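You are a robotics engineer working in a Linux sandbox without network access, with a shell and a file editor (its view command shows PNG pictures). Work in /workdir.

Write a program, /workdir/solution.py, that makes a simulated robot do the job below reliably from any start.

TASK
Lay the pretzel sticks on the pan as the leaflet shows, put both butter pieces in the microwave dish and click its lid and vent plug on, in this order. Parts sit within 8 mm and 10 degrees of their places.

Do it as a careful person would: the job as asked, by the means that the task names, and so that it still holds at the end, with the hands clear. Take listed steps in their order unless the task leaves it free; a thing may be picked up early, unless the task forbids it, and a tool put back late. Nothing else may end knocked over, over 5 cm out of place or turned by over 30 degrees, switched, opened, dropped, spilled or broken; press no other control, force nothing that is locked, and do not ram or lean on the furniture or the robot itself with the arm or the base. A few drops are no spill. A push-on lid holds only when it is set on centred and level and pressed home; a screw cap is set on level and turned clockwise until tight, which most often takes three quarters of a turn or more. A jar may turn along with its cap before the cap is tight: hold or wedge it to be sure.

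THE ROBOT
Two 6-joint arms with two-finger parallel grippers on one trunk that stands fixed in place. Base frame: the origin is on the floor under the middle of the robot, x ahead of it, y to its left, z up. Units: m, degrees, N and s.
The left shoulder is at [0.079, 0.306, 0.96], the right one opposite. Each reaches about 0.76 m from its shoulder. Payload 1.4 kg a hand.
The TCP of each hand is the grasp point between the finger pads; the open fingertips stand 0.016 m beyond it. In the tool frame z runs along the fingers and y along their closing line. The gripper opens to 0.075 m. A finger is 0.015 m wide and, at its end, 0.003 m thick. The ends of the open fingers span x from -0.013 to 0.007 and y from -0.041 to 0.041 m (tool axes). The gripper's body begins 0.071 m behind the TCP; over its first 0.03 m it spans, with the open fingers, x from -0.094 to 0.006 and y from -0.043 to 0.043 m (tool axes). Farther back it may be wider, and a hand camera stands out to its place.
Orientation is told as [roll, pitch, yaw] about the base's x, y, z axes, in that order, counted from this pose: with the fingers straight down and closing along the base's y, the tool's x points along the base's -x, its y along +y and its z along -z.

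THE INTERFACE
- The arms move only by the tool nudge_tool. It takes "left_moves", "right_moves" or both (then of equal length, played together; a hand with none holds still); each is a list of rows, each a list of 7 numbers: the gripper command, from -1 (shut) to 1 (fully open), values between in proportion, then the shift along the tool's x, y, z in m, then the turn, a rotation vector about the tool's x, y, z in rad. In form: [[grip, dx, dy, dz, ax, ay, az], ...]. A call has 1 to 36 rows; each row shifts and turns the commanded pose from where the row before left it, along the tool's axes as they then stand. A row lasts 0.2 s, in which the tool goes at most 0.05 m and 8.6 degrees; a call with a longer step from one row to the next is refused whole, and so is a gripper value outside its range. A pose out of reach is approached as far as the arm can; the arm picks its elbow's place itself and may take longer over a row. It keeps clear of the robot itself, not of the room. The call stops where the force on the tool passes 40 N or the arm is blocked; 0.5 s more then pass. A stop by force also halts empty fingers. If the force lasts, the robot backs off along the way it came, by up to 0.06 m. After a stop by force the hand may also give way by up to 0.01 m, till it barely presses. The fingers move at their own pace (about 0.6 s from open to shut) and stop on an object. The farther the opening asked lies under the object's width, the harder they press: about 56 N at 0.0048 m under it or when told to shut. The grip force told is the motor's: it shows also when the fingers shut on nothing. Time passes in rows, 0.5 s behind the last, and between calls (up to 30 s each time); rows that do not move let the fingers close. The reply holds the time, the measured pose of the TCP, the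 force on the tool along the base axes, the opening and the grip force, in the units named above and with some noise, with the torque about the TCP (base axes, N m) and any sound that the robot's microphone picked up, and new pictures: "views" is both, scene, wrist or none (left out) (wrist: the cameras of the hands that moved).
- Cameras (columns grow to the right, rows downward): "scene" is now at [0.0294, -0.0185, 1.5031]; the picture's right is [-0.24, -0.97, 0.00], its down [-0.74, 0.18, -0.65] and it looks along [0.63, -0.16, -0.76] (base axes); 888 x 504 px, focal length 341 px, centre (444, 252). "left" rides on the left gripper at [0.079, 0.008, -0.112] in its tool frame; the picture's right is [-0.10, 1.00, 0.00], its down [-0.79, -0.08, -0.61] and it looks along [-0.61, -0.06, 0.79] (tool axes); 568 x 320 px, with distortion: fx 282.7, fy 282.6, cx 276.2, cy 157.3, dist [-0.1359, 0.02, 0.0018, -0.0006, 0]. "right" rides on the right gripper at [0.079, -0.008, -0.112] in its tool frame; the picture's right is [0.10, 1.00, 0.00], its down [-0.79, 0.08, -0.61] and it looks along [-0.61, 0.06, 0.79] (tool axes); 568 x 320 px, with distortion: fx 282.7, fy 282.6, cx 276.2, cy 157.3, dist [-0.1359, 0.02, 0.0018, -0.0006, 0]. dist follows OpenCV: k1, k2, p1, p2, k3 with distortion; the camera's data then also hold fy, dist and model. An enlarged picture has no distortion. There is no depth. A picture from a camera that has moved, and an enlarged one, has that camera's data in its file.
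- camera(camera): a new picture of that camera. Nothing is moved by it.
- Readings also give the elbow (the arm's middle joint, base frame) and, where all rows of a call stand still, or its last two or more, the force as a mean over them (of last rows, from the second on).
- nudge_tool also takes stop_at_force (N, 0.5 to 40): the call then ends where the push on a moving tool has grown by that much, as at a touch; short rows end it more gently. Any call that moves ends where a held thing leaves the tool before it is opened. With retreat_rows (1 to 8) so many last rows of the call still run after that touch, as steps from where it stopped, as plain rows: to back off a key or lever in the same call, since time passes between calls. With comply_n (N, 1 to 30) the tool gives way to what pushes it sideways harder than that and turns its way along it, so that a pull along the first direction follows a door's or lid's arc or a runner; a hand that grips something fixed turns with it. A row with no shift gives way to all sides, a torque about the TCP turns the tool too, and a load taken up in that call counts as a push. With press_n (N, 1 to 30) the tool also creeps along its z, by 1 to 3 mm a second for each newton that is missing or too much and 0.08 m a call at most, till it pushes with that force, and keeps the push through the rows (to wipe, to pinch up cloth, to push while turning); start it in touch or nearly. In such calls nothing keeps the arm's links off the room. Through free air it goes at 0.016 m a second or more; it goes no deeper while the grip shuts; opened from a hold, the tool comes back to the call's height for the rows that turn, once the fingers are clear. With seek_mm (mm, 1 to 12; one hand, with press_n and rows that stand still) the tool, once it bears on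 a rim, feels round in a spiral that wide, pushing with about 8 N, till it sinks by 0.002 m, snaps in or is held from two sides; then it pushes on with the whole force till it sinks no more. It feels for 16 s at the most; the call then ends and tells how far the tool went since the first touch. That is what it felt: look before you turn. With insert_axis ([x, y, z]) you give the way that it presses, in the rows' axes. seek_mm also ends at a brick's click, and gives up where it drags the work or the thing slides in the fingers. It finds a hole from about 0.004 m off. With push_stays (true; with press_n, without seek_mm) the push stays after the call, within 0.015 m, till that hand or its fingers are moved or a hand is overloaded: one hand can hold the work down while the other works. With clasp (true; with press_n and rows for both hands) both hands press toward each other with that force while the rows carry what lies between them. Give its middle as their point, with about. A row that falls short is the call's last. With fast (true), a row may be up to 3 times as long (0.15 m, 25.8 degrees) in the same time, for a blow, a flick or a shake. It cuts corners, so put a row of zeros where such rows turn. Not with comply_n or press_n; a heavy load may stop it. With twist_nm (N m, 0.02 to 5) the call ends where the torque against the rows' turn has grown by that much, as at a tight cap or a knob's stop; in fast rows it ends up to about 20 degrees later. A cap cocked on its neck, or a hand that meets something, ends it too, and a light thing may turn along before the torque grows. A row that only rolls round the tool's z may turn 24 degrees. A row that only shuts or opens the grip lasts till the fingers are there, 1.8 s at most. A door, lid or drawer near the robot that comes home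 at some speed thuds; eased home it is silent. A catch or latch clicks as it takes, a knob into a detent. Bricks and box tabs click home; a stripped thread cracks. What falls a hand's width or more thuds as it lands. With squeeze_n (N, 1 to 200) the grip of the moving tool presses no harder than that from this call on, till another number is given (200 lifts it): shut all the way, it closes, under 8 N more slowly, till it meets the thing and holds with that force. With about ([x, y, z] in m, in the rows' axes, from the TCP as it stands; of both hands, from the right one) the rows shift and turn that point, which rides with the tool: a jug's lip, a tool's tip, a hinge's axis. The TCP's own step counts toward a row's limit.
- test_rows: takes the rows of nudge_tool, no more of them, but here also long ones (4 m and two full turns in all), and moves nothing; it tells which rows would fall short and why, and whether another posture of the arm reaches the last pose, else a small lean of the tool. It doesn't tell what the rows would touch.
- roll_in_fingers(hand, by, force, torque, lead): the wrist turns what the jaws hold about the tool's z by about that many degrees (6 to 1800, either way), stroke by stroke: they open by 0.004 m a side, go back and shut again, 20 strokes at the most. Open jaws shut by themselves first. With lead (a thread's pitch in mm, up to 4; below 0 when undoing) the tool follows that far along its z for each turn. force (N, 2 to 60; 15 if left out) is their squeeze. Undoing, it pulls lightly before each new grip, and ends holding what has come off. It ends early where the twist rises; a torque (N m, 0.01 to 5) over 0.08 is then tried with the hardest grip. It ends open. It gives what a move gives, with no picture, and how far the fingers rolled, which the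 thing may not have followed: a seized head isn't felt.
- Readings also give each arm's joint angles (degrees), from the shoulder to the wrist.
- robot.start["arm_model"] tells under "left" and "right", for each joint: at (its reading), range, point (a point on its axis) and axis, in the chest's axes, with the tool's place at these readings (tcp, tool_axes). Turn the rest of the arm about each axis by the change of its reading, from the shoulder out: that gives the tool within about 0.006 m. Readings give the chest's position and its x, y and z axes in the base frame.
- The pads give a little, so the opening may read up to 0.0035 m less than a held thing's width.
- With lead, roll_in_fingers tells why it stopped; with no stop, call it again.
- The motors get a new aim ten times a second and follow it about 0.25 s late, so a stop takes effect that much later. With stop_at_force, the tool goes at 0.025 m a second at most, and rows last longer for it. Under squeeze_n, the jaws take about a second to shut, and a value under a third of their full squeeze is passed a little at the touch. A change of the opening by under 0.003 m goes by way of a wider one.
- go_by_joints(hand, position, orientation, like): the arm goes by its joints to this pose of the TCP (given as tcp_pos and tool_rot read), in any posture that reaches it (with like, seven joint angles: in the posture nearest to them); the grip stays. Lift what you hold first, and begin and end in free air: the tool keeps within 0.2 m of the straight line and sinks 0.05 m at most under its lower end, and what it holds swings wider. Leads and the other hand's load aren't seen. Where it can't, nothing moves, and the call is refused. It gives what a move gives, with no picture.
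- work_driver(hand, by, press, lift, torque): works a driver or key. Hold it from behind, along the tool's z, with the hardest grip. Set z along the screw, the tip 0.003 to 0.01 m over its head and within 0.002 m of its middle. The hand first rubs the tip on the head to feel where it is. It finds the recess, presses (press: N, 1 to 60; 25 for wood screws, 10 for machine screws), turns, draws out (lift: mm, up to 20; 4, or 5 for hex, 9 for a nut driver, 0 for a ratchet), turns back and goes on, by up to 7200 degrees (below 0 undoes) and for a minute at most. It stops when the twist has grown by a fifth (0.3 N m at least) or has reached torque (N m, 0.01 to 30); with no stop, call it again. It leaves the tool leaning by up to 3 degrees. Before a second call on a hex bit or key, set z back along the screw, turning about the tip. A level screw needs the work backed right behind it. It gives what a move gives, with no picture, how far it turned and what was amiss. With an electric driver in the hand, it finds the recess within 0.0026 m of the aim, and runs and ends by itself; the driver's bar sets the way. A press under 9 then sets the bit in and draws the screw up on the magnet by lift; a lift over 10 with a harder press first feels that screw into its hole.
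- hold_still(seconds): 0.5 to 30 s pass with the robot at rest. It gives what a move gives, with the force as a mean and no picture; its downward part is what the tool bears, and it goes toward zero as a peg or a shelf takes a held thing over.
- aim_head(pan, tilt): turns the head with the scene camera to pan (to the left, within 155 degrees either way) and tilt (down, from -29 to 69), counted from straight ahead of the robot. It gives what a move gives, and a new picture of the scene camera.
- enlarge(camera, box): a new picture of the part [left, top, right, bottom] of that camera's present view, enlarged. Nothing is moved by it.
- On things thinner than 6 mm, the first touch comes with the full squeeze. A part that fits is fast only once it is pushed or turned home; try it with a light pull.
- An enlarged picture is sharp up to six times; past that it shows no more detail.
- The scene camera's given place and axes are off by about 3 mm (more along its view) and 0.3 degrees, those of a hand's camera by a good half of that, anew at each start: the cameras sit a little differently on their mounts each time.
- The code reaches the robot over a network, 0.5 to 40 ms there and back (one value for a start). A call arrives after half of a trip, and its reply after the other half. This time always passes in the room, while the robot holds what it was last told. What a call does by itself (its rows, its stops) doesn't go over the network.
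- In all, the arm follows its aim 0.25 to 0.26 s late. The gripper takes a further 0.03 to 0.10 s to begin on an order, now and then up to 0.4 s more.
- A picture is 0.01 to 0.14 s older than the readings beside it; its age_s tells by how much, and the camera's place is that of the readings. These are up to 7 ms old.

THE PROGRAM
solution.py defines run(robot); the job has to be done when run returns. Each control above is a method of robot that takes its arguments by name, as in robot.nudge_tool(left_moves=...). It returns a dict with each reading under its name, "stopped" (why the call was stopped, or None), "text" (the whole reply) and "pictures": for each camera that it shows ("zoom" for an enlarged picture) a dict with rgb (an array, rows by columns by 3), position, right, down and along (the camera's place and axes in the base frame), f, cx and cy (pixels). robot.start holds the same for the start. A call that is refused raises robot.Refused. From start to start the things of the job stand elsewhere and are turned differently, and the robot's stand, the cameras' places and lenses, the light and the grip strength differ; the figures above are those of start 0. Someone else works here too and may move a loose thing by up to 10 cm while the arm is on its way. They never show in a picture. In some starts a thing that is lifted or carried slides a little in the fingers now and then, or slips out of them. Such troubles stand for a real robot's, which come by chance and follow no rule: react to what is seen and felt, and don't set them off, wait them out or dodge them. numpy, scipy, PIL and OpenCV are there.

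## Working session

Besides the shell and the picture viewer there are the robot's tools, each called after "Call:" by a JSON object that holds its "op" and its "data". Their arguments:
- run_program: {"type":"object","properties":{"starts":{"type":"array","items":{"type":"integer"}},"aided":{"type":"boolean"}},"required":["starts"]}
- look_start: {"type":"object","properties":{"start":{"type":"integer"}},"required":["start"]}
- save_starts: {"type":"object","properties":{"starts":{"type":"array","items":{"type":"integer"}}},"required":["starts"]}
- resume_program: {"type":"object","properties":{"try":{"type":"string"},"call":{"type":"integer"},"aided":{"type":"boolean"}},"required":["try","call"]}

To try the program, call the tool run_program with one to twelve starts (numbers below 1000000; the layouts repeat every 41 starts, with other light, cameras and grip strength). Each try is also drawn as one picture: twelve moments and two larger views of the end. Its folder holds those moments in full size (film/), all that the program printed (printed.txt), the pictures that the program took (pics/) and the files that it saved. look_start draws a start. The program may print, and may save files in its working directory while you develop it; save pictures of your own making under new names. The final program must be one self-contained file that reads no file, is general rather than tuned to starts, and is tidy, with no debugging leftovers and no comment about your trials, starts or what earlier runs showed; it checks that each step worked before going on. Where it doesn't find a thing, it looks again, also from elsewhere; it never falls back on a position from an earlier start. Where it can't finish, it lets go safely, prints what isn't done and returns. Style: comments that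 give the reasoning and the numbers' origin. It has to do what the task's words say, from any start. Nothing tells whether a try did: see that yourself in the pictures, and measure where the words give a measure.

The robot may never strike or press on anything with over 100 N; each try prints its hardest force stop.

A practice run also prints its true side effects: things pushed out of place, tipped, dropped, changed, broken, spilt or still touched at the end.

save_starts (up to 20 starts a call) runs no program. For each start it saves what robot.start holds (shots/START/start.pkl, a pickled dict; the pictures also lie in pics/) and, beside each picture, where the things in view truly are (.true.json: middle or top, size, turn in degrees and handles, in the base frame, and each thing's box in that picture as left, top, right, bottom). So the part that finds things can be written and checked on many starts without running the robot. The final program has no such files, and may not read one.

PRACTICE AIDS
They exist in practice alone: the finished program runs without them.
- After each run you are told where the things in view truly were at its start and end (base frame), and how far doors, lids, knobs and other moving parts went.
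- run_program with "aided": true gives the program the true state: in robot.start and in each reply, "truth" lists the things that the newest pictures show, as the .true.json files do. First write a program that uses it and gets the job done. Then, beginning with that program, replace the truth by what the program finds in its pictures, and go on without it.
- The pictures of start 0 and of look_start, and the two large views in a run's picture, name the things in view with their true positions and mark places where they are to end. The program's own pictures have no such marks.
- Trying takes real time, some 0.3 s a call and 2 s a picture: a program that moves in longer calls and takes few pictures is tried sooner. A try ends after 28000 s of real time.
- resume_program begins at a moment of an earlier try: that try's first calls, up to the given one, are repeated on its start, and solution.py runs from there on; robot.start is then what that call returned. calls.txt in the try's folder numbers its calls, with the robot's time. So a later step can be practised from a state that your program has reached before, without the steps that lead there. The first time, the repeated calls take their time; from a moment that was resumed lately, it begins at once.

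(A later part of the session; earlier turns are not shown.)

View /tmp/m.png

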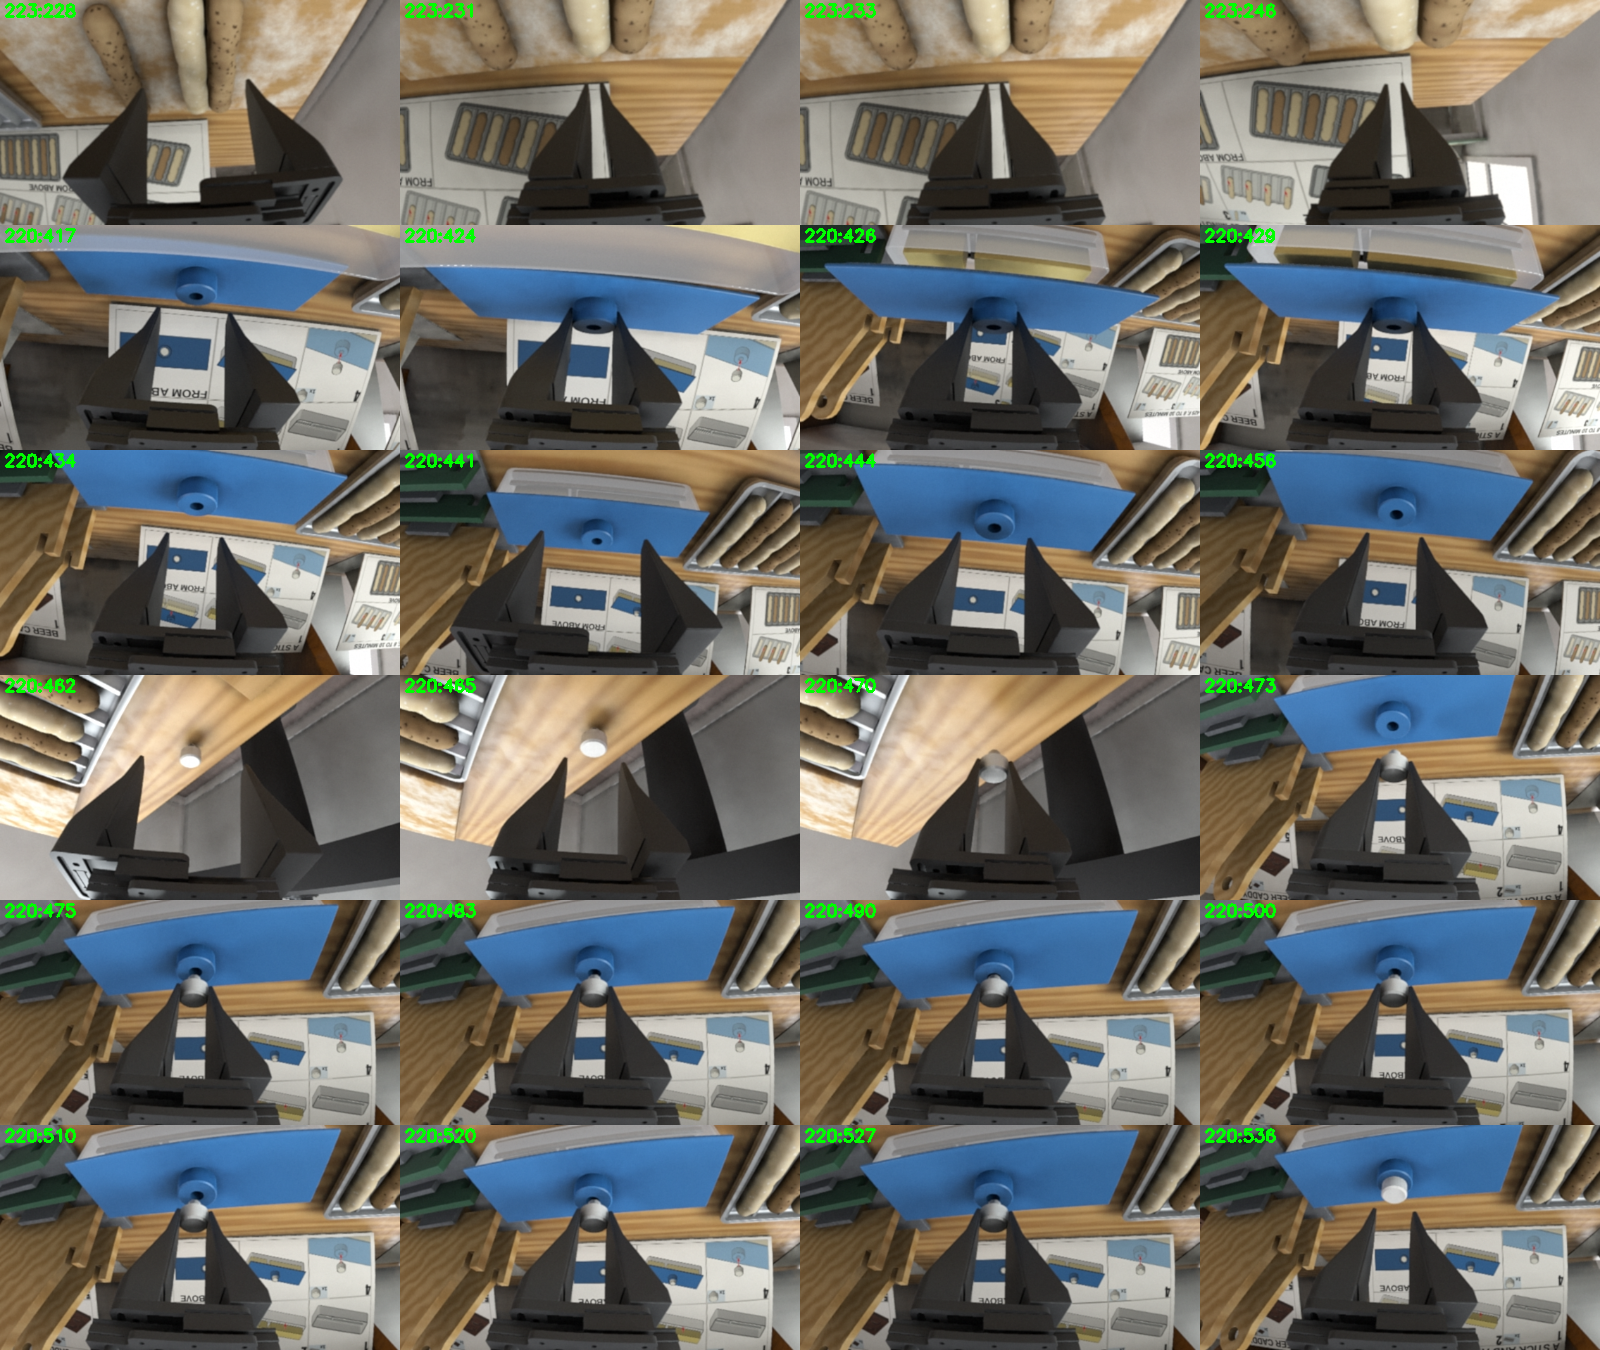

